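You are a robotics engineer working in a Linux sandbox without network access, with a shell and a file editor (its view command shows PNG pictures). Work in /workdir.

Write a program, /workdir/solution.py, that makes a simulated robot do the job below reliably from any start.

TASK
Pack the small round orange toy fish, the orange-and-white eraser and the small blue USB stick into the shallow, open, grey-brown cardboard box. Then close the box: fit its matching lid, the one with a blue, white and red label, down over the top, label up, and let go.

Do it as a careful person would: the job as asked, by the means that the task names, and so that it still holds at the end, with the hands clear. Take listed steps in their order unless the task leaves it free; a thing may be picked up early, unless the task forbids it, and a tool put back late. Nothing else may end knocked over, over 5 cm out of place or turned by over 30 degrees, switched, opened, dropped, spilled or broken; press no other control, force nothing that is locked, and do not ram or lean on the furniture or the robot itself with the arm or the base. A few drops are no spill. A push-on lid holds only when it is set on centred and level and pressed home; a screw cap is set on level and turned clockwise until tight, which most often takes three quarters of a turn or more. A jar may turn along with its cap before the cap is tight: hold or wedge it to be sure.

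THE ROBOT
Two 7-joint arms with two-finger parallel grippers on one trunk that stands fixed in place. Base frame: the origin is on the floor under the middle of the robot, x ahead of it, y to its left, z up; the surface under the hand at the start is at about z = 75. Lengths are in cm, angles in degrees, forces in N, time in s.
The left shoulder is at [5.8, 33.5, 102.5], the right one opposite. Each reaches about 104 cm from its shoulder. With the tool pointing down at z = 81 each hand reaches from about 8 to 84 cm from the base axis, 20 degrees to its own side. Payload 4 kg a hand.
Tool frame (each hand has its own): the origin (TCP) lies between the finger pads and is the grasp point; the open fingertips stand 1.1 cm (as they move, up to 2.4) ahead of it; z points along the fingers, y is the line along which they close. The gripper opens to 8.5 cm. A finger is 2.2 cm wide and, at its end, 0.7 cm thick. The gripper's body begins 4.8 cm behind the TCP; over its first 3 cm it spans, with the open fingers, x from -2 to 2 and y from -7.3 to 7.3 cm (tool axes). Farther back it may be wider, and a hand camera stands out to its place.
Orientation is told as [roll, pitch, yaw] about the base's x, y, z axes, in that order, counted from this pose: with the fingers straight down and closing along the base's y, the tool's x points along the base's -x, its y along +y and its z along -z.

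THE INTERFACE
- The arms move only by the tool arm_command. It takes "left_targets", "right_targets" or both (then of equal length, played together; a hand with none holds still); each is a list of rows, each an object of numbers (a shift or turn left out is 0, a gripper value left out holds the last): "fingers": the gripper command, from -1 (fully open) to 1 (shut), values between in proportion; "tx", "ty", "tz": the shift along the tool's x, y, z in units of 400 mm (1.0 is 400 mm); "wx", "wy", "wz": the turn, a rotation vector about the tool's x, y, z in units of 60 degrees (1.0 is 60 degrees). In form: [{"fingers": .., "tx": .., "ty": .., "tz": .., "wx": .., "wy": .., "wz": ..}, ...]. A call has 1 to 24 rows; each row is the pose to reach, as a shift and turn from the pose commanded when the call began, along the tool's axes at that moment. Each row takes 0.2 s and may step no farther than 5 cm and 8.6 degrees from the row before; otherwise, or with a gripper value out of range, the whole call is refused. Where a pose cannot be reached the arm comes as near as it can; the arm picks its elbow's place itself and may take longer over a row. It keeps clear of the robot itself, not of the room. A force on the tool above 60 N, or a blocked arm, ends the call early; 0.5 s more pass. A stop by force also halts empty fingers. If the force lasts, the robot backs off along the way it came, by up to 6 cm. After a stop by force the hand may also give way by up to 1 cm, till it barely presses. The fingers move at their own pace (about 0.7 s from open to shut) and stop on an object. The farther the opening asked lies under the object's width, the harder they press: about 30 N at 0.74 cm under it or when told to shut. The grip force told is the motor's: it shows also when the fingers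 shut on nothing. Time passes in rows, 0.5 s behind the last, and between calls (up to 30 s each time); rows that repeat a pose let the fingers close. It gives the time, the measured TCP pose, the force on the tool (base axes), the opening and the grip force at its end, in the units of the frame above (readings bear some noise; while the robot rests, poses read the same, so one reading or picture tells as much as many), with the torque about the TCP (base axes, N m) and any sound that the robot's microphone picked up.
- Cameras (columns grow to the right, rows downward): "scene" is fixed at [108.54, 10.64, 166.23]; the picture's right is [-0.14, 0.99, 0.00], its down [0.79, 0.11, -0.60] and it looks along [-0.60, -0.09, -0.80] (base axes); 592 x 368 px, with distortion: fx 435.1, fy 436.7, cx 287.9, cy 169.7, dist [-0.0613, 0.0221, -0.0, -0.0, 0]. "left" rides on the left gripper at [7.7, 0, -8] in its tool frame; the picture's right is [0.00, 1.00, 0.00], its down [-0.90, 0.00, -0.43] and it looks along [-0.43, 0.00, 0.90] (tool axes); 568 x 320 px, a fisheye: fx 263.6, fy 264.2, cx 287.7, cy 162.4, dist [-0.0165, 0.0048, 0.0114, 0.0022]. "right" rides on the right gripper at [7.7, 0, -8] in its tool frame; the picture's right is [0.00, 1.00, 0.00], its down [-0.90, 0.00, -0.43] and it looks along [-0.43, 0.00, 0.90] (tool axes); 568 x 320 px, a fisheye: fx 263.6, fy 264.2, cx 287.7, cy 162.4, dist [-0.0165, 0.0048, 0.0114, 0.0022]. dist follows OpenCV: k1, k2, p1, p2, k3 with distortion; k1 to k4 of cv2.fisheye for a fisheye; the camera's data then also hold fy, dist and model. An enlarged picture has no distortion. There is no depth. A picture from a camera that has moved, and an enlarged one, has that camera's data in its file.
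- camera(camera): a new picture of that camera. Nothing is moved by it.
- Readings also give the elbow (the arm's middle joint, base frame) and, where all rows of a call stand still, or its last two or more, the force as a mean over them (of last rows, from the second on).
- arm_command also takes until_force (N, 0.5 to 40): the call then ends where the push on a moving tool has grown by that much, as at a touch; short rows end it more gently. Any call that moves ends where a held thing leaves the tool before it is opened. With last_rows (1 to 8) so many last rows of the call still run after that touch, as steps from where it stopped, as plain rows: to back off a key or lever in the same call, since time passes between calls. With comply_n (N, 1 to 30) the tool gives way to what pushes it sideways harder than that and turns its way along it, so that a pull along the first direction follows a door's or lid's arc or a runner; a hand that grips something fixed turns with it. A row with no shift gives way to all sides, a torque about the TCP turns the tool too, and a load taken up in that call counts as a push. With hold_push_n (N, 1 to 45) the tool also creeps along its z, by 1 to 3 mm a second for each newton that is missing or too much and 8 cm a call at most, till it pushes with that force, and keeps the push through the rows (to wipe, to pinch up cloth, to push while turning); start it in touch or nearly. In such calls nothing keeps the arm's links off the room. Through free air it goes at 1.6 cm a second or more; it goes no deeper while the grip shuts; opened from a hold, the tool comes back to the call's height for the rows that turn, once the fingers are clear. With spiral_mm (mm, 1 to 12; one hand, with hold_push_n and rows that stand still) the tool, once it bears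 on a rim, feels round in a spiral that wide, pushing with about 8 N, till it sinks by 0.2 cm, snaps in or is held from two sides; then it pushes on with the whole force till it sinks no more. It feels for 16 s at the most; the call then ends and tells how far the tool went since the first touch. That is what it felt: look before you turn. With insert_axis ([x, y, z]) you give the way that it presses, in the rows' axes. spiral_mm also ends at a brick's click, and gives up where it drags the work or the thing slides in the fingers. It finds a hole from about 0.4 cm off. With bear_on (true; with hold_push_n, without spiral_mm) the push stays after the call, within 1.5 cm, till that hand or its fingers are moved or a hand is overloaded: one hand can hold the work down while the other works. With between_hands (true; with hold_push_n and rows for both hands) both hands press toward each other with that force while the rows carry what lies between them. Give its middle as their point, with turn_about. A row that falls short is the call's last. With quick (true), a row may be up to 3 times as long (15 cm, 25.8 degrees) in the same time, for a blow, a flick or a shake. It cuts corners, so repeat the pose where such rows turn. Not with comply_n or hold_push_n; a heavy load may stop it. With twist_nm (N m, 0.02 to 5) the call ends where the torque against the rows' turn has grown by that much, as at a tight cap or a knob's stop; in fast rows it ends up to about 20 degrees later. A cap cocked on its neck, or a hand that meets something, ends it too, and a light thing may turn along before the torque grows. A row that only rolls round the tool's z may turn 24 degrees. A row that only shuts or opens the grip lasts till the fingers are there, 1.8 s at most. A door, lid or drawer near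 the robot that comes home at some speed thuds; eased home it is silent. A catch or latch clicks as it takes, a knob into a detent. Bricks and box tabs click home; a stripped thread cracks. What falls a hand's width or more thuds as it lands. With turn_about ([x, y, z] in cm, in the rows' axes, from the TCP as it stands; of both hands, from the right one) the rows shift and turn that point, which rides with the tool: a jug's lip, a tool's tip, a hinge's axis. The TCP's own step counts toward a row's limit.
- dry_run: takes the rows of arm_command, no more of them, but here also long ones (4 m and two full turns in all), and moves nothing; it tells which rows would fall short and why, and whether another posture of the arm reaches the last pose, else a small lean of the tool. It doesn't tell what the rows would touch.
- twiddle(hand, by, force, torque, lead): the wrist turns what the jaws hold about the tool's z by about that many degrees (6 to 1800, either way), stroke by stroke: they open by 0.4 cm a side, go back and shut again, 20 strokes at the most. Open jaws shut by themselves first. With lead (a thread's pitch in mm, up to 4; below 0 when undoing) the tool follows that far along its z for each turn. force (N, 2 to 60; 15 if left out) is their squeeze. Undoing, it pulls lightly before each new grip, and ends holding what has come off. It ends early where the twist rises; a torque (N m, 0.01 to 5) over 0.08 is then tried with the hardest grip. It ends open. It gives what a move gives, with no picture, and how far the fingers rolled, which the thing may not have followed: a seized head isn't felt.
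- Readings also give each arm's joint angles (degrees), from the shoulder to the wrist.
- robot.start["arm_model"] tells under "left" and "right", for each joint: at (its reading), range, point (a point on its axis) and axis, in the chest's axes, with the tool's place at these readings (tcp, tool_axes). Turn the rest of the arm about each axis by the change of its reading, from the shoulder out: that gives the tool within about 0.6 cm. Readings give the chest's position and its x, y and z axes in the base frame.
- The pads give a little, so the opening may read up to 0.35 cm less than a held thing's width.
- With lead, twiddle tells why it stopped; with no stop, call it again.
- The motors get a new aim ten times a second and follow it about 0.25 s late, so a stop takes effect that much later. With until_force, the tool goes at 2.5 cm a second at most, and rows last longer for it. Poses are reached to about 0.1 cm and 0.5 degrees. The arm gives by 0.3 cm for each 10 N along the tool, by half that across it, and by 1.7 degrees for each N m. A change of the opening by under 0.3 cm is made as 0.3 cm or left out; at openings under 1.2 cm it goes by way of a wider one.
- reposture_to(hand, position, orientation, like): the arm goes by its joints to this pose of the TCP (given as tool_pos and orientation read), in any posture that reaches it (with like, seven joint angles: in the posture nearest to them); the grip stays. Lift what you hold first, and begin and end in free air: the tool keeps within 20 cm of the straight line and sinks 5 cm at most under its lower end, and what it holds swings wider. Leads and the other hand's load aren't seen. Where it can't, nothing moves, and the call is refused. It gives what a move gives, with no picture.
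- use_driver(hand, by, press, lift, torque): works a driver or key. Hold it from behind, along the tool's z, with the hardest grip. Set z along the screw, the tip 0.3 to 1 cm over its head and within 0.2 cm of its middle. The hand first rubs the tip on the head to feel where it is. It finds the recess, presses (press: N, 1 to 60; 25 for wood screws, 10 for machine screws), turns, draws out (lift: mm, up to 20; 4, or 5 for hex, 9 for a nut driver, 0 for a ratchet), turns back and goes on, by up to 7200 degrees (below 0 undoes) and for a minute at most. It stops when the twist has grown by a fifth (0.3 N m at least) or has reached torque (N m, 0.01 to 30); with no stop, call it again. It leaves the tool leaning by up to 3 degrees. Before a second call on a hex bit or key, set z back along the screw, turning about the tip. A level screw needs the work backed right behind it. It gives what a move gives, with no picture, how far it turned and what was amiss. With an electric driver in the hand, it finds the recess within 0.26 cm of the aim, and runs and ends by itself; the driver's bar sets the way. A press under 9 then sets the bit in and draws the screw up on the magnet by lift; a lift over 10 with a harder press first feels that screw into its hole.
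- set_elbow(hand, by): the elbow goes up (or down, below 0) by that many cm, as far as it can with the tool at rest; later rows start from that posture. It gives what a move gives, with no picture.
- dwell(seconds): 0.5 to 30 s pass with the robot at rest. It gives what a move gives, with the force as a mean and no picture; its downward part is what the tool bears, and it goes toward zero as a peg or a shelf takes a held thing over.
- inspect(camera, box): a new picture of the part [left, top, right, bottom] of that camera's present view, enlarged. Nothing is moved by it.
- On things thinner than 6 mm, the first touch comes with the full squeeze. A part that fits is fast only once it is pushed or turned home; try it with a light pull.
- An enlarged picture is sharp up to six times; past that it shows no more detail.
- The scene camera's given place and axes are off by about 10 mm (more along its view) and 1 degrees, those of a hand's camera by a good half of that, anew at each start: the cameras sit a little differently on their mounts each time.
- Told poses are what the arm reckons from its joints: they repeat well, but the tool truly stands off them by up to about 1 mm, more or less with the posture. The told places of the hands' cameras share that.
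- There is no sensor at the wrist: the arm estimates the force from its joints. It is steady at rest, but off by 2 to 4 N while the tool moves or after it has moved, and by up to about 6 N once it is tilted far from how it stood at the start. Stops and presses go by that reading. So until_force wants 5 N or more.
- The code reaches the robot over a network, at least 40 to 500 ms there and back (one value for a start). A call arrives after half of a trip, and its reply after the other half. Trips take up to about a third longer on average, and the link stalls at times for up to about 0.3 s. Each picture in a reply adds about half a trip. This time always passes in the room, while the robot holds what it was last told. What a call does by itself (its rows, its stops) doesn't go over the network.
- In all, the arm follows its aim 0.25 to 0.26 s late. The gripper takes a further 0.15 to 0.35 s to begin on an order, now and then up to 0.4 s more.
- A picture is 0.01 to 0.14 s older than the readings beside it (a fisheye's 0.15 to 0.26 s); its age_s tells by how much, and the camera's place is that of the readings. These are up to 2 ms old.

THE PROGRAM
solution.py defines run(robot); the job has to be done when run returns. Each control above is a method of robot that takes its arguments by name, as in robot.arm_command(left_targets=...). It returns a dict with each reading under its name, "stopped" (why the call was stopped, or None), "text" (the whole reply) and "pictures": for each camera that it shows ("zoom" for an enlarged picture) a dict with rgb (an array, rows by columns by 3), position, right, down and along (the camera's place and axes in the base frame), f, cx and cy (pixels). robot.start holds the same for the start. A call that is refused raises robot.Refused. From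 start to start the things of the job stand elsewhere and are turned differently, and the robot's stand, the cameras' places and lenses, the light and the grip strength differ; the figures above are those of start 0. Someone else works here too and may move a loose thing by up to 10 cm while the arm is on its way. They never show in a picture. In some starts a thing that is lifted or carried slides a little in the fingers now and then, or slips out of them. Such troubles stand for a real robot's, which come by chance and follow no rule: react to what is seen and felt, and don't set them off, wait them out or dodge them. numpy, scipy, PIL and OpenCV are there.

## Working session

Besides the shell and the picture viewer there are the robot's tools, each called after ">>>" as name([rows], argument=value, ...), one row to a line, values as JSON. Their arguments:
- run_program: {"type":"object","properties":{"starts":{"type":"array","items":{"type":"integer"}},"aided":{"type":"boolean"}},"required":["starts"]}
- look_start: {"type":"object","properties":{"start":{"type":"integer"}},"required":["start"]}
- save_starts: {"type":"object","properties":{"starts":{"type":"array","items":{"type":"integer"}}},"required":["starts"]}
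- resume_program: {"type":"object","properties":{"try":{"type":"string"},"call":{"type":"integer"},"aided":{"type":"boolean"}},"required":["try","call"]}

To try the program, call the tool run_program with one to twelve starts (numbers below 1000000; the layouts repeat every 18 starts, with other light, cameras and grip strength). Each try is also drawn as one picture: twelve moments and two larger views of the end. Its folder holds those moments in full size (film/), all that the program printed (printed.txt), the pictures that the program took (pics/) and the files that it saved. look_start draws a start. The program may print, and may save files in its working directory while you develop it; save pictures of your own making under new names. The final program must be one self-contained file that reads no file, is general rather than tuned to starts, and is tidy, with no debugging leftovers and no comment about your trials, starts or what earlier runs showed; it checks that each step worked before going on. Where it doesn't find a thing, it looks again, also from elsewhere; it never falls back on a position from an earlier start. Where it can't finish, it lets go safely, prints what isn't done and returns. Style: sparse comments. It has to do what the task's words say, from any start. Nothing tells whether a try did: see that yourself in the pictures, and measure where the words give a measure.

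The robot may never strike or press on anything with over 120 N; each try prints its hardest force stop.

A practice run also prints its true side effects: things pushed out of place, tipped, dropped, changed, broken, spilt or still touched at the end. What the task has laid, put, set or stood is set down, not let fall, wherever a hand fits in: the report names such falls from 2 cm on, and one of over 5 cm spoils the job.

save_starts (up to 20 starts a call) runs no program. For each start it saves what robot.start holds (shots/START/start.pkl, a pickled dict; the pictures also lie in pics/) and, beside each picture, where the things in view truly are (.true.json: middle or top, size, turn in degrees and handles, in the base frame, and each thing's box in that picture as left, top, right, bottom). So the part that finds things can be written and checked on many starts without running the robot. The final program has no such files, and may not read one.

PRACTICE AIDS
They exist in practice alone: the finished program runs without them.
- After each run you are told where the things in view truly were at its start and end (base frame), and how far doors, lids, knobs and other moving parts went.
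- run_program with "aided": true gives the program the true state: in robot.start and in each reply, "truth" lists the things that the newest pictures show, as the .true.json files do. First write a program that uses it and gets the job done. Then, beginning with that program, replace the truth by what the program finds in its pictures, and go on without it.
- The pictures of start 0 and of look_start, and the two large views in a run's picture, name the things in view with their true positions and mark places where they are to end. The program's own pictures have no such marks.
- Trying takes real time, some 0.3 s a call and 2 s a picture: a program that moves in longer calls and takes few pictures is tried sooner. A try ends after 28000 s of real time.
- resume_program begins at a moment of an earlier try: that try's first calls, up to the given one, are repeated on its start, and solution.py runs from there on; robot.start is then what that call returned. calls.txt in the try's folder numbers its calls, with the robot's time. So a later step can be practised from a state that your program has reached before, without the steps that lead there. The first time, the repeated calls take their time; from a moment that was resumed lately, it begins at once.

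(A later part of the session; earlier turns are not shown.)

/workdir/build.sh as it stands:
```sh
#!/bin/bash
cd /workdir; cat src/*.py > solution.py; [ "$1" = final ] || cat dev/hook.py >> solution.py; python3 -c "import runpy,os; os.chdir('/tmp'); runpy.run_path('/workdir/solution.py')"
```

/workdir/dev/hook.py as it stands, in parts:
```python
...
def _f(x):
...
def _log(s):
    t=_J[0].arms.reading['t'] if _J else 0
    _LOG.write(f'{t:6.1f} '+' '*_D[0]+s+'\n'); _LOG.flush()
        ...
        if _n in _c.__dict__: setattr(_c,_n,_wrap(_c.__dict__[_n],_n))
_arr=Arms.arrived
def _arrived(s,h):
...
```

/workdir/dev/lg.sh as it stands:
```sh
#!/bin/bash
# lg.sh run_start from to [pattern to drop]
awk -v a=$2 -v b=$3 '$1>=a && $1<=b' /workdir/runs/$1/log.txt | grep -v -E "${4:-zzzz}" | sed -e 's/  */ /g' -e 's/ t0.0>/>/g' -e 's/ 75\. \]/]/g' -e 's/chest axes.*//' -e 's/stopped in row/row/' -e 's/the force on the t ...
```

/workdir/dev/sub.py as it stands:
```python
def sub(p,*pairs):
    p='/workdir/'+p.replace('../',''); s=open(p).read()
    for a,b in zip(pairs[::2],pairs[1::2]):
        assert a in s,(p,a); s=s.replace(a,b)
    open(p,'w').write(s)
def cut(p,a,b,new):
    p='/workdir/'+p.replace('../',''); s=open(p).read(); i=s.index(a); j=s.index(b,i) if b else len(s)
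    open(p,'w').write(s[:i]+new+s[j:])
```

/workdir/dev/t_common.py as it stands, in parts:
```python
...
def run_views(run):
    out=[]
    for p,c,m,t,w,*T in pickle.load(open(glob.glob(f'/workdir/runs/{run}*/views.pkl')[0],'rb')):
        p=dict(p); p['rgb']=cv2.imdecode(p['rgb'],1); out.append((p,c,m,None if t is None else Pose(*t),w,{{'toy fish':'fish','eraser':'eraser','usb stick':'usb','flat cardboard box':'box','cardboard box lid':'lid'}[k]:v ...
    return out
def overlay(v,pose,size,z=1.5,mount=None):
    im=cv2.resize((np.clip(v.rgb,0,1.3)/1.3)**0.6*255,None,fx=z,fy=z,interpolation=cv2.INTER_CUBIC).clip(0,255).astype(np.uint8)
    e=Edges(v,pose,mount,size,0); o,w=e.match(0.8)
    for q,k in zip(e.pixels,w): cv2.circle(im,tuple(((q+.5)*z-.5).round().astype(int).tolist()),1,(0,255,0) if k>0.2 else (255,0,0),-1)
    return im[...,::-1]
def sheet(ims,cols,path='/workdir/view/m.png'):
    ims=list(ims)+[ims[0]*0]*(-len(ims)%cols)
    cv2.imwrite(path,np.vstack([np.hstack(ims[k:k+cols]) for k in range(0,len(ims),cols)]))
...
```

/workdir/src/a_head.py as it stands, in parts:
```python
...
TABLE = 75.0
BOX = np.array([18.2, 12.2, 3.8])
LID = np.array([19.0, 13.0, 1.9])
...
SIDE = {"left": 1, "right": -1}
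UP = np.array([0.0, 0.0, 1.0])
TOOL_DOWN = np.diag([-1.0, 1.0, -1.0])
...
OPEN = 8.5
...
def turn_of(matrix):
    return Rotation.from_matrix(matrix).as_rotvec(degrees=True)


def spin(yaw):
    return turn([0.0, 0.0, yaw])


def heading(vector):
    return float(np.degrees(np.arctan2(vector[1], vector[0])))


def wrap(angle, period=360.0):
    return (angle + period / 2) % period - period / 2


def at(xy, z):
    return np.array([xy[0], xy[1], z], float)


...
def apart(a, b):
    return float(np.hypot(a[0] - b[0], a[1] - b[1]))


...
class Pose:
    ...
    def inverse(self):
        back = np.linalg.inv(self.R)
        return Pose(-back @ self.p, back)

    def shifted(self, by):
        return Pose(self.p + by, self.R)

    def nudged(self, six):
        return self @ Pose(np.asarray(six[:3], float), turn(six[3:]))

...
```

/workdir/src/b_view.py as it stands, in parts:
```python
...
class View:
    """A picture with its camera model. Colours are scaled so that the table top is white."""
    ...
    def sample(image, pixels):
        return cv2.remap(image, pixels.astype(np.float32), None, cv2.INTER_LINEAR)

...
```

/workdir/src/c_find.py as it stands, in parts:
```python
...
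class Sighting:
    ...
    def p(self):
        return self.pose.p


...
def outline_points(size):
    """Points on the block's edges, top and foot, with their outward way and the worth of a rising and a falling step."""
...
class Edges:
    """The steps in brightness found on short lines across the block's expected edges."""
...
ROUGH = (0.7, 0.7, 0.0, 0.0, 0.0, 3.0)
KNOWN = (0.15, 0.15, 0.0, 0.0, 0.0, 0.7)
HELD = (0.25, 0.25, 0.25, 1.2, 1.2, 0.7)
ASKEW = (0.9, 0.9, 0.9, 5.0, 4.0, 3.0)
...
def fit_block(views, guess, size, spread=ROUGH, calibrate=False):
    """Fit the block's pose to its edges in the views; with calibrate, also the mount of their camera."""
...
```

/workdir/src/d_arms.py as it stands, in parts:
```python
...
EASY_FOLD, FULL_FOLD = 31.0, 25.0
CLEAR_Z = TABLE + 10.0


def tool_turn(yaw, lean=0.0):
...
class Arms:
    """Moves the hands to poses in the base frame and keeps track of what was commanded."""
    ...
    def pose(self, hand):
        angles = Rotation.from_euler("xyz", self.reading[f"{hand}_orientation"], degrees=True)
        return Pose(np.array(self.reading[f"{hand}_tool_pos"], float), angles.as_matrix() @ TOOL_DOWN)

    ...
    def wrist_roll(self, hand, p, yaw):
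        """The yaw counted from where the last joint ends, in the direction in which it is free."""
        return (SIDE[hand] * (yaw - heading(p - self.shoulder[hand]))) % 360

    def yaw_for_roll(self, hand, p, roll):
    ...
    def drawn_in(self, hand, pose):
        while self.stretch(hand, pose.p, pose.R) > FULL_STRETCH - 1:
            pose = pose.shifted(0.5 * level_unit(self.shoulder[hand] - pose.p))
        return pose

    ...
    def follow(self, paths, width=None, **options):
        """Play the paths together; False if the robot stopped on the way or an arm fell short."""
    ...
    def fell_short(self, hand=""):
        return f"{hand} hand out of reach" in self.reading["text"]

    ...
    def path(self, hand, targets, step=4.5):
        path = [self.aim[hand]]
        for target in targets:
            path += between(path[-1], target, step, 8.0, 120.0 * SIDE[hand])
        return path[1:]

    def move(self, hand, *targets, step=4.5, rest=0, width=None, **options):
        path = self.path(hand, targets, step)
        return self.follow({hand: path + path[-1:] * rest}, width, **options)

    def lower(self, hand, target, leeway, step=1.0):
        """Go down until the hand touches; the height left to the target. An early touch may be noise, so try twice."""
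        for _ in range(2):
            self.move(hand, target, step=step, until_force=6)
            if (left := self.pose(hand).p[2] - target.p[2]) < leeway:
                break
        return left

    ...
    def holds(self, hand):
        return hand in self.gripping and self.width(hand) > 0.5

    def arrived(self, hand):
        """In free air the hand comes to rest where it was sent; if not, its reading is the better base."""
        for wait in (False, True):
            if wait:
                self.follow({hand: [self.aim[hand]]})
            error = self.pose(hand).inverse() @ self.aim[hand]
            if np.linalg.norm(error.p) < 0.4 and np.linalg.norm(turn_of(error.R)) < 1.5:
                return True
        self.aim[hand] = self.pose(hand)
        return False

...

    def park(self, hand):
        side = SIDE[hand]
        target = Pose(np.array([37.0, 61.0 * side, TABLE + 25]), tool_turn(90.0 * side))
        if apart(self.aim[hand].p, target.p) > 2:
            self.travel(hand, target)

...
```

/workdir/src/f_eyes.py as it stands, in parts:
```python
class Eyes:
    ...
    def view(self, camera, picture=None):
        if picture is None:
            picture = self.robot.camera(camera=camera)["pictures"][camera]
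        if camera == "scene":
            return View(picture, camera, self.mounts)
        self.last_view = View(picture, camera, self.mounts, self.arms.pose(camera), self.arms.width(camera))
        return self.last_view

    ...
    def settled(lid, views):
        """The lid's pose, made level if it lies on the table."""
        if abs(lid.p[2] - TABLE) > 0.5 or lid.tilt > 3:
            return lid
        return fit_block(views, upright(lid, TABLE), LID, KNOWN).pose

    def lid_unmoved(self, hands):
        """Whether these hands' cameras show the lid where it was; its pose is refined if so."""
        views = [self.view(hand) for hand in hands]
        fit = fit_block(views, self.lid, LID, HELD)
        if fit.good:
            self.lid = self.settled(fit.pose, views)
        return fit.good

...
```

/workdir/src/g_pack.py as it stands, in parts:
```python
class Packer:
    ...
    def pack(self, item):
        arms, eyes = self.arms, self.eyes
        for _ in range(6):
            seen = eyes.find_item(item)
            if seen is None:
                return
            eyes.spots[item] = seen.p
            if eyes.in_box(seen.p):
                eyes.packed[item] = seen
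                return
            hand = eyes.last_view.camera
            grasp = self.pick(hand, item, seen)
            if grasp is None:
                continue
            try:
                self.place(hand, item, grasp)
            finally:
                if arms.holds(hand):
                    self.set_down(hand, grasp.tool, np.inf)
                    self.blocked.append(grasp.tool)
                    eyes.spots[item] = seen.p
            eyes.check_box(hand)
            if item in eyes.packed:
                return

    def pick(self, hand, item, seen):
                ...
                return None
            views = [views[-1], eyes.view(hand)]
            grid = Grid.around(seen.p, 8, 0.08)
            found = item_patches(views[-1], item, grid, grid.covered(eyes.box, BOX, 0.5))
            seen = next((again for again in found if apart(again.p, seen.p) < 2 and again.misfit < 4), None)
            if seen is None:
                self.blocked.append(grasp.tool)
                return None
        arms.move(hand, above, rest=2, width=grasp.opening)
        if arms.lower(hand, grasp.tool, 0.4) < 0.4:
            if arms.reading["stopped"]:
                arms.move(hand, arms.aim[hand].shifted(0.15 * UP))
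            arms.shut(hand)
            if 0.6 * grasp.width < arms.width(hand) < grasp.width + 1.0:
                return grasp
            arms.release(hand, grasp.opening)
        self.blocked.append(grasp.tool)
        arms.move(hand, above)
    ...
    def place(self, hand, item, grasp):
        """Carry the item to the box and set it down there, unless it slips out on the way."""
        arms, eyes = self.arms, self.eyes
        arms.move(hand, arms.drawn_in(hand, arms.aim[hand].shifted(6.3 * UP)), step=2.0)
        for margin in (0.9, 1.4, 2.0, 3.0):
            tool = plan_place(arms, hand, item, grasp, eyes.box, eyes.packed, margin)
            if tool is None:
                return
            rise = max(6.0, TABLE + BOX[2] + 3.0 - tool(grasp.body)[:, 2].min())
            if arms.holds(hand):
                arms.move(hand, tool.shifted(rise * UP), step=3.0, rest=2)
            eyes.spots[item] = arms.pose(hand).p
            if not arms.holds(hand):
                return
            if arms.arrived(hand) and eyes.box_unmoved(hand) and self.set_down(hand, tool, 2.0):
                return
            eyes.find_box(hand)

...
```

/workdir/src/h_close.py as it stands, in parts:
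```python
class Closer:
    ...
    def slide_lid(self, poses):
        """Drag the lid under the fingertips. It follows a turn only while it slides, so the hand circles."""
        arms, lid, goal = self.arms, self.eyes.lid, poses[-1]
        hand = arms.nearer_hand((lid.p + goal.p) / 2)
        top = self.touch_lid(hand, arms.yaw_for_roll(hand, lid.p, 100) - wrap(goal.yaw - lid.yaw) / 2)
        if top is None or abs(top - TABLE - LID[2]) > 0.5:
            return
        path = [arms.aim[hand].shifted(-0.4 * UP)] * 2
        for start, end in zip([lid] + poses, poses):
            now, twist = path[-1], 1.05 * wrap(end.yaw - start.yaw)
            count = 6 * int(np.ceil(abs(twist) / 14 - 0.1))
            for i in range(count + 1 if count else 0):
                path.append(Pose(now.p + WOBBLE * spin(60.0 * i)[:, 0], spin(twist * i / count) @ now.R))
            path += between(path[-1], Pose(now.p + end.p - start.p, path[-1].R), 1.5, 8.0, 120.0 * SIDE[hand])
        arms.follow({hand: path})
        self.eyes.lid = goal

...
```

```bash
cd /workdir; grep -h "NOT ARR" runs/019_*/log.txt | cut -c1-220; W=220 dev/lg.sh 019_start13 160 272 'ROUGH|find_item|ASKEW|KNOWN|locate'; python3 - <<'E'
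import pickle,glob
for s in list(range(0,36))+[40,50]:
    r=pickle.load(open(f'shots/{s}/start.pkl','rb')); print(s,[round(x) for x in r['left_joint angles']],[round(x) for x in r['right_joint angles']],r['left_tool_pos'],r['right_tool_pos']) if s<20 or s>=35 else None
E
```

```text
 249.5  NOT ARRIVED left <[ 37.  61. 100.] y90.0 t0.0> <[ 37.37  61.21 100.39] y89.6 t0.4> q[-50.1, 18.3, -11.1, 92.9, 4.1, 69.2, 128.6] chest axes: [[1.0, 0.0, 0.0], [0.0, 1.0, 0.0], [0.0, 0.0, 1.0]]
 260.2   NOT ARRIVED right <[42.49 -6.97 90.21] y-73.0 t0.0> <[42.33 -7.22 90.51] y-72.2 t0.4> q[16.3, 29.9, -27.8, 98.6, 16.5, 55.1, 57.4] chest axes: [[1.0, 0.0, 0.0], [0.0, 1.0, 0.0], [0.0, 0.0, 1.0]]
 222.3  NOT ARRIVED left <[ 42.77 -36.42  85.81] y123.1 t22.0> <[ 43.18 -36.42  86.22] y123.7 t21.9> q[65.2, 61.0, 8.7, 43.7, -7.1, 53.8, -2.9] chest axes: [[1.0, 0.0, 0.0], [0.0, 1.0, 0.0], [0.0, 0.0, 1.0]]
 162.1 plan_lid [ <[ 52.32 -40.86] y-79.8> <[41.23 -6.22] y106.3> []] -> [0 []]
 162.1 > put_lid_on [ 0]
 172.9 fit_block [[vleft29 vright30] <[ 52.32 -40.86] y-79.8> LID HELD] -> Fit(<[ 52.44 -40.83 75.57] y-79.6 t4.0> sh[0.8 0.77] sl0.016 good)
 172.9 lid_unmoved [ left=1 right=-1] -> True
 172.9 dry every row is in reach
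 172.9 two call 83: L[50.22, -28.9, 80.45] F[-1.3, -0.7, 0.8] R[54.5, -52.59, 80.4] F[-1.0, 0.0, -0.5]
 176.0 STOP call 84: row 3 (left hand): force L[50.2, -28.91, 78.61] R[54.49, -52.58, 78.15] w8.53,8.53
 178.1 take [] -> False
 178.1 two call 85: L[50.2, -28.93, 78.63] F[-0.2, 0.9, 1.4] R[54.5, -52.58, 78.15] F[-1.3, -1.0, -0.6]
 179.1 two call 86: L[50.15, -28.92, 87.5] F[-1.7, -0.1, -0.1] R[54.45, -52.65, 87.16] F[-1.6, 0.4, -0.1]
 180.5 put_lid_on -> True
 189.0 TRUTH lid ([47.1, -37.7, 75.9], -83.0, 0)
 204.3 plan_lid [ <[ 47.12 -37.63] y-83.1> <[41.23 -6.24] y106.3> []] -> [0 []]
 204.3 > put_lid_on [ 0]
 214.7 fit_block [[vleft36 vright37] <[ 47.12 -37.63] y-83.1> LID HELD] -> Fit(<[ 47.23 -37.6 75.5 ] y-82.9 t4.0> sh[0.79 0.77] sl0.016 good)
 214.7 lid_unmoved [ left=1 right=-1] -> True
 214.7 dry every row is in reach
 214.7 two call 103: L[45.64, -25.56, 80.15] F[-0.7, -0.9, 0.0] R[48.55, -49.46, 80.31] F[-1.2, -0.6, -1.1]
 217.7 two call 104: L[45.69, -25.56, 77.13] F[-0.7, -0.6, 1.0] R[48.57, -49.48, 77.3] F[-1.3, -1.8, 0.6]
 219.7 two call 105: L[45.88, -26.96, 77.14] F[-3.4, 7.6, 2.4] R[48.42, -48.2, 77.4] F[-1.0, -8.7, -1.2]
 221.7 take [] -> True
 221.7 two call 106: L[45.99, -26.94, 81.73] F[-1.5, 6.0, -0.2] R[48.5, -48.2, 82.05] F[-0.6, -6.2, -1.5]
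 222.9 > deliver [ ]
 222.9 dry every row is in reach
 222.9 two call 108: L[44.89, 5.99, 81.74] F[-2.5, 7.6, 0.7] R[50.85, -14.52, 82.13] F[0.5, -7.4, -0.2]
 227.3 TRUTH lid ([47.7, -4.4, 80.5], -74.0, 6)
 227.3 fit_block [[vleft38 vright39] <[47.95 -4.27 80.2 ] y-73.7> LID HELD] -> Fit(<[47.61 -4.3 79.6 ] y-74.0 t6.1> sh[0.62 0.74] sl0.014 good)
 227.3 see_past_lid [ ] -> True
 227.3 > fit_over [ <[41.18 -6.27 78.8 ] y106.5> [41.18 -6.27]]
 227.3 dry every row is in reach
 227.3 two call 112: L[37.13, 4.38, 82.61] F[-3.0, 5.9, -0.6] R[43.12, -16.0, 85.07] F[0.9, -7.0, 0.2]
 231.3 two call 113: L[37.14, 4.34, 80.7] F[-4.1, 7.0, 1.1] R[43.13, -16.0, 83.16] F[0.0, -6.3, 0.5]
 233.2 two call 114: L[38.42, 3.62, 80.65] F[-3.9, 6.6, 1.2] R[44.41, -16.75, 83.12] F[-0.6, -5.5, 0.4]
 236.6 two call 115: L[39.32, 3.2, 80.28] F[-2.9, 7.4, 0.5] R[45.43, -17.19, 80.76] F[-1.4, -6.6, 6.9]
 239.8 STOP call 116: row 3 (right hand): the force on the tool changed by as much as was asked; the commanded pose now l L[39.27, 3.3, 80.03] R[45.6, -17.22, 80.78] w8.53,8.57
 241.4 fit_over -> True
 241.4 deliver -> None
 241.4 two call 117: L[38.88, 4.66, 80.06] F[-1.3, 0.3, -0.2] R[45.99, -18.67, 80.67] F[-2.0, -0.5, 0.1]
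 243.0 two call 118: L[38.95, 4.58, 89.08] F[-1.0, 0.6, 1.8] R[45.95, -18.66, 89.73] F[-1.6, -0.3, -1.6]
 244.6 put_lid_on -> True
 249.5 NOT ARRIVED left <[ 37. 61. 100.] y90.0> <[ 37.37 61.21 100.39] y89.6 t0.4> q[-50.1, 18.3, -11.1, 92.9, 4.1, 69.2, 128.6] 
 254.1 TRUTH fish ([46.0, -10.8, 76.9], -79.0, 0)
 254.1 TRUTH box ([42.5, -7.1, 76.9], -73.0, 0)
 254.1 TRUTH eraser ([42.1, -9.3, 76.0], 83.0, 0)
 254.1 TRUTH usb ([40.3, -3.1, 75.8], -18.0, 90)
 254.1 TRUTH lid ([42.5, -7.0, 78.1], -73.0, 0)
 254.1 > press_home []
 260.2 NOT ARRIVED right <[42.49 -6.97 90.21] y-73.0> <[42.33 -7.22 90.51] y-72.2 t0.4> q[16.3, 29.9, -27.8, 98.6, 16.5, 55.1, 57.4] 
 261.7 fit_block [[vright41] <[42.51 -6.96 77.21] y-73.0 t0.7> LID HELD] -> Fit(<[42.44 -6.94 77.29] y-73.2 t0.8> sh[0.75] sl0.023 good)
 261.7 lid_unmoved [ [right]] -> True
 263.5 STOP call 129: row 8 (right hand): the force on the tool changed by as much as was asked; the commanded pose now l L[37.05, 60.97, 100.02] R[42.5, -6.9, 80.16] w8.53,8.53
 265.9 touch_lid [ right -73.02] -> 79.06
 271.2 TRUTH fish ([46.0, -10.7, 76.9], -79.0, 0)
 271.2 press_home -> True
0 [-17, 28, -36, 82, 17, 75, 160] [-18, 19, -56, 88, 16, 81, 141] [52.99, 28.26, 100.82] [42.36, -17.74, 106.7]
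1 [-1, 30, -36, 74, 17, 82, 146] [-25, 30, -57, 90, 26, 74, 144] [51.92, 16.07, 103.99] [48.61, -24.33, 100.18]
2 [-2, 22, -24, 79, 9, 81, 158] [-10, 17, -46, 84, 12, 84, 144] [49.84, 21.72, 106.04] [42.72, -17.1, 108.88]
3 [-3, 22, -43, 84, 15, 81, 139] [-26, 31, -60, 88, 27, 77, 142] [43.89, 13.46, 105.99] [48.79, -23.9, 100.97]
4 [40, 19, -5, 87, 2, 74, 134] [109, -35, 74, 95, 34, 96, 145] [37.54, 2.43, 102.7] [39.95, -36.87, 109.61]
5 [-11, 27, -40, 84, 18, 76, 149] [-36, 34, -80, 80, 33, 92, 140] [50.15, 20.9, 101.63] [47.56, -26.38, 108.47]
6 [-6, 20, -44, 86, 14, 80, 141] [-41, 34, -82, 87, 34, 88, 140] [43.44, 15.04, 106.05] [46.49, -28.24, 105.95]
7 [-23, 36, -68, 81, 34, 85, 136] [7, 23, -34, 81, 13, 80, 138] [50.1, 21.02, 103.22] [44.75, -10.68, 105.27]
8 [-25, 19, -46, 81, 14, 85, 159] [6, 21, -34, 80, 12, 82, 141] [46.87, 27.48, 108.99] [44.39, -11.87, 106.82]
9 [-26, 25, -58, 79, 21, 87, 150] [10, 20, -28, 79, 10, 82, 142] [48.19, 25.1, 108.51] [44.57, -11.37, 107.02]
10 [-4, 30, -39, 77, 19, 79, 145] [-33, 35, -77, 83, 34, 88, 138] [51.58, 17.12, 102.62] [48.1, -25.24, 106.1]
11 [-13, 26, -41, 86, 17, 75, 151] [-6, 19, -44, 85, 13, 82, 142] [49.53, 22.27, 101.45] [43.21, -15.72, 106.94]
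12 [-16, 27, -48, 80, 20, 82, 148] [-28, 33, -65, 89, 30, 78, 140] [49.77, 21.89, 104.96] [48.62, -24.34, 100.97]
13 [-6, 25, -34, 81, 14, 78, 152] [-12, 16, -46, 85, 12, 84, 146] [50.29, 20.57, 103.7] [42.28, -18.04, 108.7]
14 [9, 18, -25, 85, 8, 78, 146] [-32, 21, -73, 85, 20, 89, 140] [43.93, 13.62, 105.08] [41.1, -20.53, 110.66]
15 [0, 30, -34, 78, 16, 77, 146] [-18, 31, -55, 81, 25, 81, 142] [51.92, 16.01, 101.42] [50.19, -20.87, 103.15]
16 [-6, 21, -26, 86, 10, 75, 159] [-10, 17, -46, 81, 12, 88, 145] [49.01, 23.51, 102.83] [42.57, -17.33, 110.8]
17 [11, 35, -31, 66, 18, 83, 141] [30, 25, 54, 85, -20, 81, -155] [53.62, 8.87, 102.3] [50.4, -37.29, 104.26]
18 [-5, 27, -35, 82, 16, 76, 149] [-12, 30, -48, 78, 22, 82, 144] [50.76, 19.22, 101.68] [50.84, -19.19, 104.04]
19 [3, 13, -25, 88, 6, 80, 152] [-38, 37, -79, 90, 36, 83, 136] [42.41, 17.72, 107.27] [47.26, -26.98, 102.15]
35 [11, 23, -29, 82, 11, 78, 139] [-38, 28, -75, 80, 27, 92, 147] [44.92, 9.9, 103.97] [46.51, -28.14, 110.08]
40 [24, 21, -26, 89, 9, 72, 128] [19, 41, 64, 75, -36, 86, -139] [37.47, 3.37, 101.58] [56.64, -44.7, 100.34]
50 [12, 19, -24, 77, 8, 86, 144] [-35, 33, -75, 85, 32, 86, 140] [44.49, 11.66, 108.96] [47.72, -26.04, 105.08]
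```

```bash
cd /workdir/dev; cat > p.py <<'E'
from sub import *
sub('src/d_arms.py','CLEAR_Z = TABLE + 10.0\n','CLEAR_Z = TABLE + 10.0\nMID_YAW = 110.0\n',
'''        return (SIDE[hand] * (yaw - heading(p - self.shoulder[hand]))) % 360
''','''        return MID_YAW + wrap(SIDE[hand] * yaw - MID_YAW) - SIDE[hand] * heading(p - self.shoulder[hand])
''','8.0, 120.0 * SIDE[hand])','8.0, MID_YAW * SIDE[hand])',
'''            self.move(hand, target, step=step, until_force=6)
            if (left''','''            self.move(hand, target, step=step, until_force=6)
            if self.fell_short():
                return np.inf
            if (left''')
cut('src/d_arms.py','    def arrived','    def park','''    def glide(self, hand, *targets, **options):
        """Move through free air; True if the hand comes to rest where it was sent."""
        if not self.move(hand, *targets, rest=2, **options):
            return False
        for wait in (False, True):
            if wait:
                self.follow({hand: [self.aim[hand]]})
            error = self.pose(hand).inverse() @ self.aim[hand]
            if np.linalg.norm(error.p) < 0.4 and np.linalg.norm(turn_of(error.R)) < 1.5:
                return True
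        self.aim[hand] = self.pose(hand)
        return False

    def travel(self, hand, target):
        """Go to the target through the free air over the things on the table."""
        for attempt in range(3):
            if attempt == 2 or self.twisted(hand):
                self.reposture(hand, target)
            now = self.aim[hand]
            rise = [now.shifted((CLEAR_Z - now.p[2]) * UP)] if now.p[2] < CLEAR_Z - 1 else []
            arrived = self.glide(hand, *rise, target, width=None if self.holds(hand) else OPEN)
            if arrived and not self.twisted(hand):
                break
        return arrived

    def usual_posture(self, hand, pose):
        return [0, 30, 0, 80, 0, 70, float(np.clip(175 - self.wrist_roll(hand, pose.p, pose.yaw), -170, 170))]

    def twisted(self, hand):
        """Whether the shoulder or the wrist has flipped into a posture that runs into the joints' ends."""
        joints, usual = self.reading[f"{hand}_joint angles"], self.usual_posture(hand, self.pose(hand))
        return joints[1] < 0 or abs(joints[4]) > 100 or abs(joints[6] - usual[6]) > 110

    def reposture(self, hand, target):
        """Take up the usual posture, well over the target."""
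        high = (Pose(at(pose.p, max(pose.p[2], CLEAR_Z + 10)), pose.R) for pose in (self.aim[hand], target))
        start, end = (self.drawn_in(hand, pose) for pose in high)
        self.move(hand, start)
        angles = Rotation.from_matrix(end.R @ TOOL_DOWN).as_euler("xyz", degrees=True)
        try:
            self.reading = self.robot.reposture_to(
                hand=hand, position=end.p.tolist(), orientation=angles.tolist(), like=self.usual_posture(hand, end)
            )
        except self.robot.Refused:
            return
        self.aim[hand] = self.pose(hand) if self.reading["stopped"] else end

''')
sub('src/h_close.py','8.0, 120.0 * SIDE[hand])','8.0, MID_YAW * SIDE[hand])')
sub('src/g_pack.py','''            if arms.holds(hand):
                arms.move(hand, tool.shifted(rise * UP), step=3.0, rest=2)
''','''            arrived = arms.holds(hand) and arms.glide(hand, tool.shifted(rise * UP), step=3.0)
''','if arms.arrived(hand) and eyes','if arrived and eyes',
'''        arms.move(hand, above, rest=2, width=grasp.opening)
        if arms.lower(hand, grasp.tool, 0.4) < 0.4:''','''        if arms.glide(hand, above, width=grasp.opening) and arms.lower(hand, grasp.tool, 0.4) < 0.4:''')
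sub('src/f_eyes.py','''        views = [self.view(hand) for hand in hands]
        fit = fit_block(views, self.lid, LID, HELD)
        if fit.good:
            self.lid = self.settled(fit.pose, views)
''','''        fit = fit_block([self.view(hand) for hand in hands], self.lid, LID, KNOWN if self.lid.p[2] == TABLE else HELD)
        if fit.good:
            self.lid = fit.pose
''')
cut('dev/hook.py','_arr=Arms.arrived','_N=','''_gl=Arms.glide
def _glide(s,h,*t,**k):
    r=_gl(s,h,*t,**k)
    if not r: _log(f'NOT ARRIVED {h} {_f(t[-1])} {_f(s.pose(h))} q{s.reading[h+"_joint angles"]}')
    elif s.twisted(h): _log(f'TWISTED {h} {_f(s.pose(h))} q{s.reading[h+"_joint angles"]}')
    return r
Arms.glide=_glide
''')
E
python3 p.py; cd ..; ./build.sh; sed -n 110,270p src/c_find.py; grep -n "vright5[0-2]" runs/019_start17/log.txt | cut -c1-220
```

```text
def outline_kernel(size, yaw, step, band=1.2):
    grid = Grid.around((step / 2, step / 2), step * (int(13.5 / step) + 0.5), step)
    local = np.abs(grid.xy @ spin(yaw)[:2, :2])
    outside = (local - size[:2] / 2).max(-1)
    kernel = np.where(np.abs(outside) < band, np.clip(outside / step, -1, 1), 0)
    plus, minus = np.maximum(kernel, 0), np.maximum(-kernel, 0)
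    return (plus / plus.sum() - minus / minus.sum()).astype(np.float32), (outside < -0.5).astype(np.float32)


def find_rectangles(view, size, floor=TABLE):
    """Rough poses of the box or, known by its label, the lid, as (score, pose)."""
    grid, labelled = Grid(*AREA, 0.5), size is LID
    (low, low_seen), (top, top_seen) = (view.from_above(grid, floor + z) for z in (0, size[2]))
    # The block's footprint is what looks dark both on the plane of its foot and on that of its top.
    light = np.log(np.clip(np.maximum(low.min(2), top.min(2)), 0.3, 0.8) / 0.3) / np.log(0.8 / 0.3)
    light = np.where(low_seen & top_seen, light, 0.5).astype(np.float32)
    blue = (coloured(top, LABEL_HUE, 8, 0.33, 0.3) & top_seen).astype(np.float32)
    yaws, scores = np.arange(0, 180, 5), []
    for yaw in yaws:
        edge, inside = outline_kernel(size, yaw, grid.step)
        label = np.minimum(cv2.filter2D(blue, -1, inside, borderType=cv2.BORDER_CONSTANT) * grid.step**2 / 6, 1)
        pale = cv2.filter2D(light, -1, inside / inside.sum())
        scores.append(cv2.filter2D(light, -1, edge) - 0.3 * pale - 0.5 * (1 - label if labelled else label))
    best, which, found = np.max(scores, 0), np.argmax(scores, 0), []
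    for _ in range(3):
        cell = np.unravel_index(np.argmax(best), grid.shape)
        pose = Pose(at(grid.xy[cell], floor), spin(yaws[which[cell]]))
        if labelled and np.sum((grid.xy - pose.p[:2])[grid.covered(pose, size) & (blue > 0)] @ pose.R[:2, 0]) < 0:
            pose = pose.turned(180)
        found.append((float(best[cell]), pose))
        best[np.hypot(*(grid.xy - pose.p[:2]).T).T < 7] = -9
    return [entry for entry in found if entry[0] > 0.2]


def outline_points(size):
    """Points on the block's edges, top and foot, with their outward way and the worth of a rising and a falling step."""
    inner = (LABEL_AT, LABEL / 2, size[2], (0.0, 1.0)) if size is LID else ((0, 0), size / 2 - CARD, size[2], (0.5, 0.25))
    parts = []
    for centre, half, foot, worth in (((0, 0), size / 2, 0.0, (1.0, 0.7)), inner):
        for axis, sign in product((0, 1), (1, -1)):
            outward = sign * np.eye(3)[axis]
            for along in np.arange(0.6 - half[1 - axis], half[1 - axis] - 0.59, 0.4):
                spot = half[axis] * outward[:2] + along * np.eye(2)[1 - axis] + centre
                parts.append((at(spot, size[2]), at(spot, foot), outward, worth))
    return [np.array(column) for column in zip(*parts)]


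class Edges:
    """The steps in brightness found on short lines across the block's expected edges."""

    STEP = 0.25

    def __init__(self, view, pose, mount, size, reach):
        top, foot, outward, worth = outline_points(size)
        pixels = view.project(pose(top), mount)
        tangent = (view.project(pose(top + 0.1 * np.cross(UP, outward)), mount) - pixels) / 0.1
        scale = np.linalg.norm(tangent, axis=1, keepdims=True)
        normal = np.column_stack([tangent[:, 1], -tangent[:, 0]]) / np.maximum(scale, 1e-6)
        normal *= np.sign(np.sum(normal * (view.project(pose(top + 0.1 * outward), mount) - pixels), 1))[:, None]
        self.view, self.points, self.pixels, self.normal = view, np.array([top, foot]), pixels, normal
        self.pixels = pixels = pixels + self.shifts(pose, mount).max(0)[:, None] * normal
        span = np.ceil(reach * np.median(scale)) + 5
        self.offsets = np.arange(-span, span + 0.1, self.STEP)
        lines = pixels[:, None] + self.offsets[:, None] * normal[:, None]
        profile = np.mean([view.sample(view.value, lines + u * tangent[:, None]) for u in np.linspace(-0.4, 0.4, 7)], 0)
        slope = ndimage.gaussian_filter1d(profile, 0.6 / self.STEP, order=1, mode="nearest") / self.STEP
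        contrast = np.abs(slope) / (profile + 0.1)
        strength = contrast**2 / (contrast**2 + 0.025**2) * np.minimum(0.6 + 2 * contrast, 1.0)
        peak = (np.abs(slope) == ndimage.maximum_filter1d(np.abs(slope), 5)) & view.sees(lines)
        self.steps = peak * strength * np.where(slope > 0, worth[:, :1], worth[:, 1:])
        self.worth = worth.max(1) * view.sees(pixels[None])[0]

    def shifts(self, pose, mount=None):
        """Where top and foot cross the lines at this pose. The outer of the two is the one that shows."""
        return np.sum((self.view.project(pose(self.points), mount) - self.pixels) * self.normal, -1)

    def gains(self, start, moved):
        """The shifts for whole steps, from the poses and mounts a tenth of each step away from start."""
        return 10 * (np.array([self.shifts(*state) for state in moved]) - self.shifts(*start))

    def support(self, shifts, blur):
        """For each row of shifts, how much edge lies under the points."""
        response = ndimage.gaussian_filter1d(self.steps, blur / self.STEP) * blur / self.STEP * np.sqrt(2 * np.pi)
        index = np.clip(((shifts - self.offsets[0]) / self.STEP + 0.5).astype(int), 0, len(self.offsets) - 1)
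        return response[np.arange(len(self.pixels)), index].sum(-1)

    def match(self, blur):
        """The step nearest to each point, as its offset and its weight."""
        near = self.steps * np.exp(-0.5 * (self.offsets / blur) ** 2)
        return self.offsets[near.argmax(1)], near.max(1)


def search(score, size):
    """Where score is highest, sought by ever narrower sampling around a unit normal guess."""
    random, best = np.random.default_rng(0), np.zeros((40, size))
    for index, blur in enumerate(np.geomspace(3.5, 0.8, 4 + size)):
        trials = random.choice(best, 2500) + random.multivariate_normal(np.zeros(size), 0.4 * np.cov(best.T), 2500)
        fresh = random.random(trials.shape) < (0.5 / size if index else 1.0)
        trials = np.vstack([np.where(fresh, 1.2 * random.normal(size=trials.shape), trials), best])
        best = trials[np.argsort(np.sum(trials**2, 1) - score(trials, blur))[:40]]
    return best[0]


@dataclass
class Fit:
    pose: Pose
    mount: np.ndarray
    shares: np.ndarray  # for each view, how much of the outline was found
    slack: float

    @property
    def good(self):
        return self.shares.mean() > 0.33 and self.slack < 0.15


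def best_fit(fits):
    return max(fits, key=lambda fit: fit.good * fit.shares.mean())


# How far a guess may be off: along x, y and z in cm, and about them in degrees.
ROUGH = (0.7, 0.7, 0.0, 0.0, 0.0, 3.0)
KNOWN = (0.15, 0.15, 0.0, 0.0, 0.0, 0.7)
HELD = (0.25, 0.25, 0.25, 1.2, 1.2, 0.7)
ASKEW = (0.9, 0.9, 0.9, 5.0, 4.0, 3.0)
MOUNT = (0.45, 0.45, 0.8, 0.5, 0.5, 0.4)


def fit_block(views, guess, size, spread=ROUGH, calibrate=False):
    """Fit the block's pose to its edges in the views; with calibrate, also the mount of their camera."""
    scales = np.concatenate([spread, np.multiply(MOUNT, calibrate)])
    basis = np.diag(scales)[scales > 0]

    def unpack(x):
        return guess.nudged(x @ basis[:, :6]), x @ basis[:, 6:] if calibrate else None

    def score(trials, blur):
        return sum(edge.support((base + np.tensordot(trials, gain, 1)).max(1), blur) for edge, base, gain in models)

    def residuals(x):
        errors = [(edge.shifts(*unpack(x)).max(0) - offset) * weight**0.5 for edge, (offset, weight) in zip(edges, matches)]
        return np.concatenate(errors + [0.8 * x])

    edges = [Edges(view, guess, None, size, 2.5 * max(spread[:3]) + 0.2 * max(spread[3:]) + calibrate) for view in views]
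    models = [(edge, edge.shifts(guess), edge.gains(unpack(np.zeros(len(basis))), map(unpack, 0.1 * np.eye(len(basis))))) for edge in edges]
    x = search(score, len(basis))
    for blur in (1.3, 1.0, 0.8):
        edges = [Edges(view, *unpack(x), size, 0.0) for view in views]
        matches = [edge.match(blur) for edge in edges]
        x = least_squares(residuals, x, loss="soft_l1", f_scale=0.7).x
    pose, mount = unpack(x)
    shares = np.array([weight.sum() / max(edge.worth.sum(), 20.0) for edge, (_, weight) in zip(edges, matches)])
    # slack: how far the block could shift or turn on the table unnoticed, in cm at its corners
    moved = [(pose.nudged(move), mount) for move in np.diag([0.1, 0.1, 0, 0, 0, 0.5])[[0, 1, 5]]]
    gains = [edge.gains((pose, mount), moved)[:, 0] * weight for edge, (_, weight) in zip(edges, matches)]
    return Fit(pose, mount, shares, 1 / max(np.linalg.svd(np.hstack(gains), compute_uv=False)[-1], 0.01))


168: 188.8  fit_block [[vright52] <[ 54.1  -18.47  75.  ] y93.0 t0.0> BOX ROUGH] -> Fit(<[ 54.1  -18.61  75.  ] y92.9 t0.0> sh[0.54] sl0.028  good)
169: 188.8  fit_block [[vright52] <[ 54.5 -18.5  75. ] y95.0 t0.0> BOX ROUGH] -> Fit(<[ 54.76 -18.58  75.  ] y93.0 t0.0> sh[0.54] sl0.030  good)
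```

```bash
cd /workdir/dev; cat t_common.py | sed -n 1,60p; cat > t13.py <<'E'
from t_common import *
R=run_views('019_start17'); ims=[]
p,c,m,t,w,T=R[52]; v=View(p,c,m,t,w); print(t.p,t.yaw,t.tilt,m)
for pose in (Pose(np.array([54.1,-18.61,75]),spin(92.9)),Pose(np.array([54.76,-18.58,75]),spin(93))):
    ims.append(overlay(v,pose,BOX))
sheet(ims,1)
E
```

```text
import sys,os,json,pickle,glob
sys.path.insert(0,'/workdir')
src=''.join(open(f).read() for f in sorted(glob.glob('/workdir/src/*.py')))
exec(compile(src,'src','exec'))
np.set_printoptions(precision=2, suppress=True, linewidth=150)
def start_views(s):
    d=pickle.load(open(f'/workdir/shots/{s}/start.pkl','rb')); M={k:np.zeros(6) for k in('scene','left','right')}; V={}
    for c in M:
        tool=None if c=='scene' else Pose(np.array(d[c+'_tool_pos']),Rotation.from_euler('xyz',d[c+'_orientation'],degrees=True).as_matrix()@TOOL_DOWN)
        V[c]=View(d['pictures'][c],c,M,tool)
    T={}
    for c in M:
        for t in json.load(open(f'/workdir/shots/{s}/pics/000_{c}.true.json'))['things']: T.setdefault(t['name'],t)
    return V,T
STARTS=sorted(int(x) for x in os.listdir('/workdir/shots'))
def show(path,rows):
    rows=[np.hstack([(np.clip(i if i.ndim==3 else np.dstack([i]*3),0,1.27)*200).astype(np.uint8) for i in r]) for r in rows]
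    cv2.imwrite(path,np.vstack(rows)[...,::-1])
def run_views(run):
    out=[]
    for p,c,m,t,w,*T in pickle.load(open(glob.glob(f'/workdir/runs/{run}*/views.pkl')[0],'rb')):
        p=dict(p); p['rgb']=cv2.imdecode(p['rgb'],1); out.append((p,c,m,None if t is None else Pose(*t),w,{{'toy fish':'fish','eraser':'eraser','usb stick':'usb','flat cardboard box':'box','cardboard box lid':'lid'}[k]:v for k,v in T[0].items()} if T else {}))
    return out
def overlay(v,pose,size,z=1.5,mount=None):
    im=cv2.resize((np.clip(v.rgb,0,1.3)/1.3)**0.6*255,None,fx=z,fy=z,interpolation=cv2.INTER_CUBIC).clip(0,255).astype(np.uint8)
    e=Edges(v,pose,mount,size,0); o,w=e.match(0.8)
    for q,k in zip(e.pixels,w): cv2.circle(im,tuple(((q+.5)*z-.5).round().astype(int).tolist()),1,(0,255,0) if k>0.2 else (255,0,0),-1)
    return im[...,::-1]
def sheet(ims,cols,path='/workdir/view/m.png'):
    ims=list(ims)+[ims[0]*0]*(-len(ims)%cols)
    cv2.imwrite(path,np.vstack([np.hstack(ims[k:k+cols]) for k in range(0,len(ims),cols)]))
class FakeRobot:
    def __init__(s,n): s.start=pickle.load(open(f'/workdir/shots/{n}/start.pkl','rb'))
```

```bash
cd /workdir/dev; python3 t13.py; python3 - <<'E'
import cv2
im=cv2.imread('/workdir/view/m.png'); h=im.shape[0]//2
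import numpy as np
a,b=im[:h],im[h:]
cv2.imwrite('/workdir/view/m.png',cv2.resize(np.hstack([a[60:400,200:660],b[60:400,200:660]]),None,fx=1.6,fy=1.6))
E
```

```text
[ 58.02 -18.63  92.94] -2.4000000000000004 9.70204190440249 {'scene': array([0., 0., 0., 0., 0., 0.]), 'left': array([ 0.54, -0.08, -0.58,  0.38, -0.28,  0.19]), 'right': array([ 0.59,  0.18, -1.58, -0.46, -0.18, -0.02])}
```

View /workdir/view/m.png

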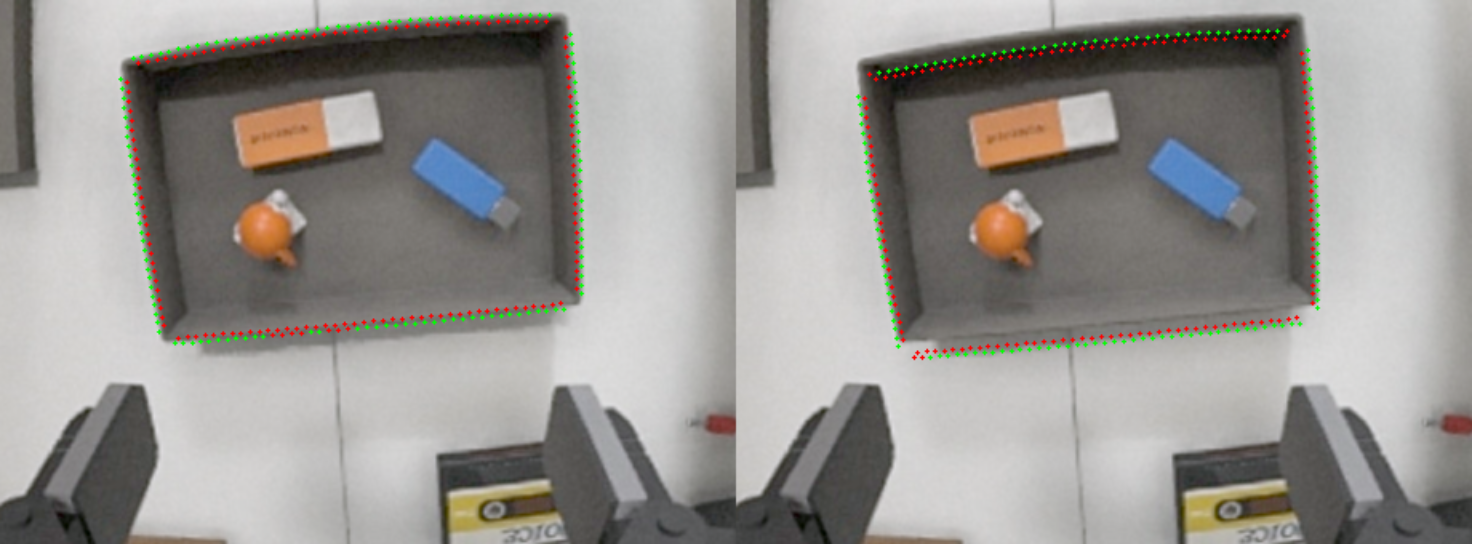

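```bash
cd /workdir/dev; cat > b1.py <<'E'
# collect hand views of the box / lid with truth
from t_common import *
out=[]
for d in sorted(glob.glob('/workdir/runs/01[179]_start*')):
    name=os.path.basename(d)
    try: R=[(p,c,m,t,w,T) for p,c,m,t,w,T in pickle.load(open(d+'/views.pkl','rb'))]
    except Exception as e: print(name,e); continue
    log=open(d+'/log.txt').read(); import re
    for kind,key in(('BOX','flat cardboard box'),('LID','cardboard box lid')):
        ids=sorted({int(x) for x in re.findall(r'fit_block \[\[v(?:left|right)(\d+)\] <[^>]*> '+kind+' (?:ROUGH|ASKEW)',log)})
        for i in ids[:7]:
            p,c,m,t,w,T=R[i]
            if key in T and m[c].any() and (kind=='BOX' or T[key][0][2]<76.1): out.append((name,i,kind,p,c,m,t,w,T[key]))
pickle.dump(out,open('B1.pkl','wb')); print(len(out),sum(o[2]=='BOX' for o in out))
E
python3 b1.py; cat > b2.py <<'E'
from t_common import *
B=pickle.load(open('B1.pkl','rb')); L={'BOX':[], 'LID':[]}
for name,i,kind,p,c,m,t,w,T in B:
    p=dict(p); p['rgb']=cv2.imdecode(p['rgb'],1); v=View(p,c,m,Pose(*t),w); size=BOX if kind=='BOX' else LID
    f=fit_block([v],Pose(at(T[0],75),spin(T[1])),size,KNOWN)
    e=Edges(v,f.pose,None,size,0); n=(outline_points(size)[3][:,0]==1.0)&(e.worth>0)
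    lv=[v.sample(v.value,(e.pixels+k*e.normal)[None])[0][n] for k in(-1.5,2.0)]
    L[kind].append(np.array(lv))
for k in L:
    a=np.hstack(L[k]); print(k,'inside',np.percentile(a[0],[1,10,50,90,97,99]),'outside',np.percentile(a[1],[1,3,10,25,50,90]))
    print(' per view 90% inside',np.percentile([np.percentile(x[0],90) for x in L[k]],[10,50,90,100]))
E
python3 b2.py; sed -n 40,85p ../src/b_view.py
```

```text
184 124
BOX inside [0.21 0.29 0.37 0.44 0.48 0.51] outside [0.1  0.24 0.38 0.57 0.81 1.03]
 per view 90% inside [0.38 0.42 0.47 0.55]
LID inside [0.19 0.25 0.38 0.46 0.49 0.53] outside [0.06 0.08 0.28 0.46 0.65 0.96]
 per view 90% inside [0.39 0.46 0.49 0.54]
                knuckles = [(x, side * y, -5.5) for x in (-2.5, 2.5) for y in (0, 7.5)]
                finger = finger_outline(width, side)
                for part in (finger, np.vstack([finger[-6:], knuckles])):
                    self.hide(tool(part), 14)
            if width < OPEN - 0.5:
                self.hide(tool(list(product((-4.2, 4.2), (-width / 2, width / 2), (0.0, 3.5)))), 4)
        self.rgb = rgb
        samples, seen = self.from_above(Grid(*AREA, 1.0), TABLE)
        samples = samples[seen] if seen.sum() > 50 else rgb.reshape(-1, 3)
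        level = samples.min(1)
        self.rgb = rgb / np.maximum(np.median(samples[level >= np.percentile(level, 65)], 0), 1.0)
        self.value = cv2.GaussianBlur(self.rgb, (0, 0), 0.7).max(2)

    def pose(self, mount=None):
        return self.told.nudged(self.mounts[self.camera] if mount is None else mount)

    def project(self, points, mount=None):
        lens, local = self.lens, self.pose(mount).inverse()(points)
        depth = np.maximum(local[..., 2], 1e-3)
        radius = np.maximum(np.hypot(local[..., 0], local[..., 1]), 1e-9)
        if lens.get("model") == "fisheye":
            angle, terms = np.arctan2(radius, depth), lens["dist"]
        else:
            angle, terms = np.minimum(radius / depth, 2.0), lens.get("dist", [0, 0])[:2]
        scale = angle * (1 + sum(k * angle ** (2 * i + 2) for i, k in enumerate(terms))) / radius
        focal = [lens["f"], lens.get("fy", lens["f"])]
        return local[..., :2] * scale[..., None] * focal + [lens["cx"], lens["cy"]]

    def hide(self, points, margin):
        outline = cv2.convexHull(self.project(points).round().astype(np.int32))
        cv2.fillConvexPoly(self.usable, outline, 0)
        cv2.polylines(self.usable, [outline], True, 0, 2 * margin + 1)

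    @staticmethod
    def sample(image, pixels):
        return cv2.remap(image, pixels.astype(np.float32), None, cv2.INTER_LINEAR)

    def sees(self, pixels):
        return self.sample(self.usable.astype(np.float32), pixels) > 0.99

    def from_above(self, grid, z):
        """The picture laid onto the level plane at z, and where it shows that plane."""
        pixels = self.project(np.dstack([grid.xy, np.full(grid.shape, z)]))
        return self.sample(self.rgb, pixels), self.sees(pixels)
```

```bash
cd /workdir/dev; cat > b3.py <<'E'
from t_common import *
B=pickle.load(open('B1.pkl','rb')); rnd=np.random.default_rng(1); E={'BOX':[],'LID':[]}
for name,i,kind,p,c,m,t,w,T in B:
    p=dict(p); p['rgb']=cv2.imdecode(p['rgb'],1); v=View(p,c,m,Pose(*t),w); size=BOX if kind=='BOX' else LID
    true=Pose(at(T[0],75),spin(T[1])); r=[]
    for k in range(3):
        g=true.nudged(rnd.normal(size=6)*[.5,.5,0,0,0,2]); f=fit_block([v],g,size,ROUGH if kind=='BOX' else ASKEW)
        r.append((apart(f.pose.p,true.p),f.shares[0],f.good,f.pose.tilt,abs(f.pose.p[2]-75)))
    r=np.array(r); E[kind].append(r)
    if r[:,0].max()>0.35 or not r[:,2].all() or r[:,3].max()>2.5: print(name,i,kind,c,r[:,[0,1,3]].ravel())
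for k,e in E.items():
    e=np.vstack(e); print(k,'err',np.percentile(e[:,0],[50,90,99]),'bad',(e[:,0]>.35).sum(),'of',len(e),'share',np.percentile(e[:,1],[0,5,50]))
E
python3 b3.py > /tmp/b3_old.txt & sleep 3; cat > p.py <<'E'
from sub import *
sub('src/c_find.py','''        peak = (np.abs''','''        # Every edge has dark card on one side; that of a shadow on the table has not.
        strength *= np.clip((0.72 - ndimage.minimum_filter1d(profile, 13)) / 0.15, 0.2, 1.0)
        peak = (np.abs''')
E
python3 p.py; python3 b3.py > /tmp/b3_new.txt; wait; cat /tmp/b3_old.txt; echo; cat /tmp/b3_new.txt
```

```text
011_start5 37 BOX left [0.04 0.6  0.   0.05 0.6  0.   0.81 0.53 0.  ]
017_start11 25 LID right [0.06 0.8  2.99 0.05 0.8  2.99 0.11 0.8  0.92]
019_start13 16 BOX left [0.78 0.54 0.   0.06 0.53 0.   0.05 0.53 0.  ]
019_start17 32 BOX right [0.02 0.54 0.   0.68 0.54 0.   0.02 0.54 0.  ]
019_start17 44 BOX right [0.67 0.52 0.   0.67 0.53 0.   0.67 0.52 0.  ]
019_start17 52 BOX right [0.66 0.54 0.   0.11 0.54 0.   0.11 0.54 0.  ]
019_start17 57 BOX right [0.08 0.52 0.   0.74 0.54 0.   0.73 0.54 0.  ]
BOX err [0.08 0.16 0.69] bad 9 of 372 share [0.4  0.52 0.58]
LID err [0.08 0.14 0.19] bad 0 of 180 share [0.66 0.72 0.85]

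017_start11 25 LID right [0.07 0.79 2.54 0.06 0.8  2.65 0.11 0.8  0.84]
019_start13 16 BOX left [0.78 0.53 0.   0.07 0.53 0.   0.05 0.53 0.  ]
019_start17 44 BOX right [0.67 0.52 0.   0.67 0.51 0.   0.67 0.51 0.  ]
019_start17 57 BOX right [0.09 0.53 0.   0.74 0.53 0.   0.74 0.53 0.  ]
BOX err [0.08 0.16 0.67] bad 6 of 372 share [0.4  0.52 0.58]
LID err [0.08 0.14 0.19] bad 0 of 180 share [0.66 0.73 0.85]
```

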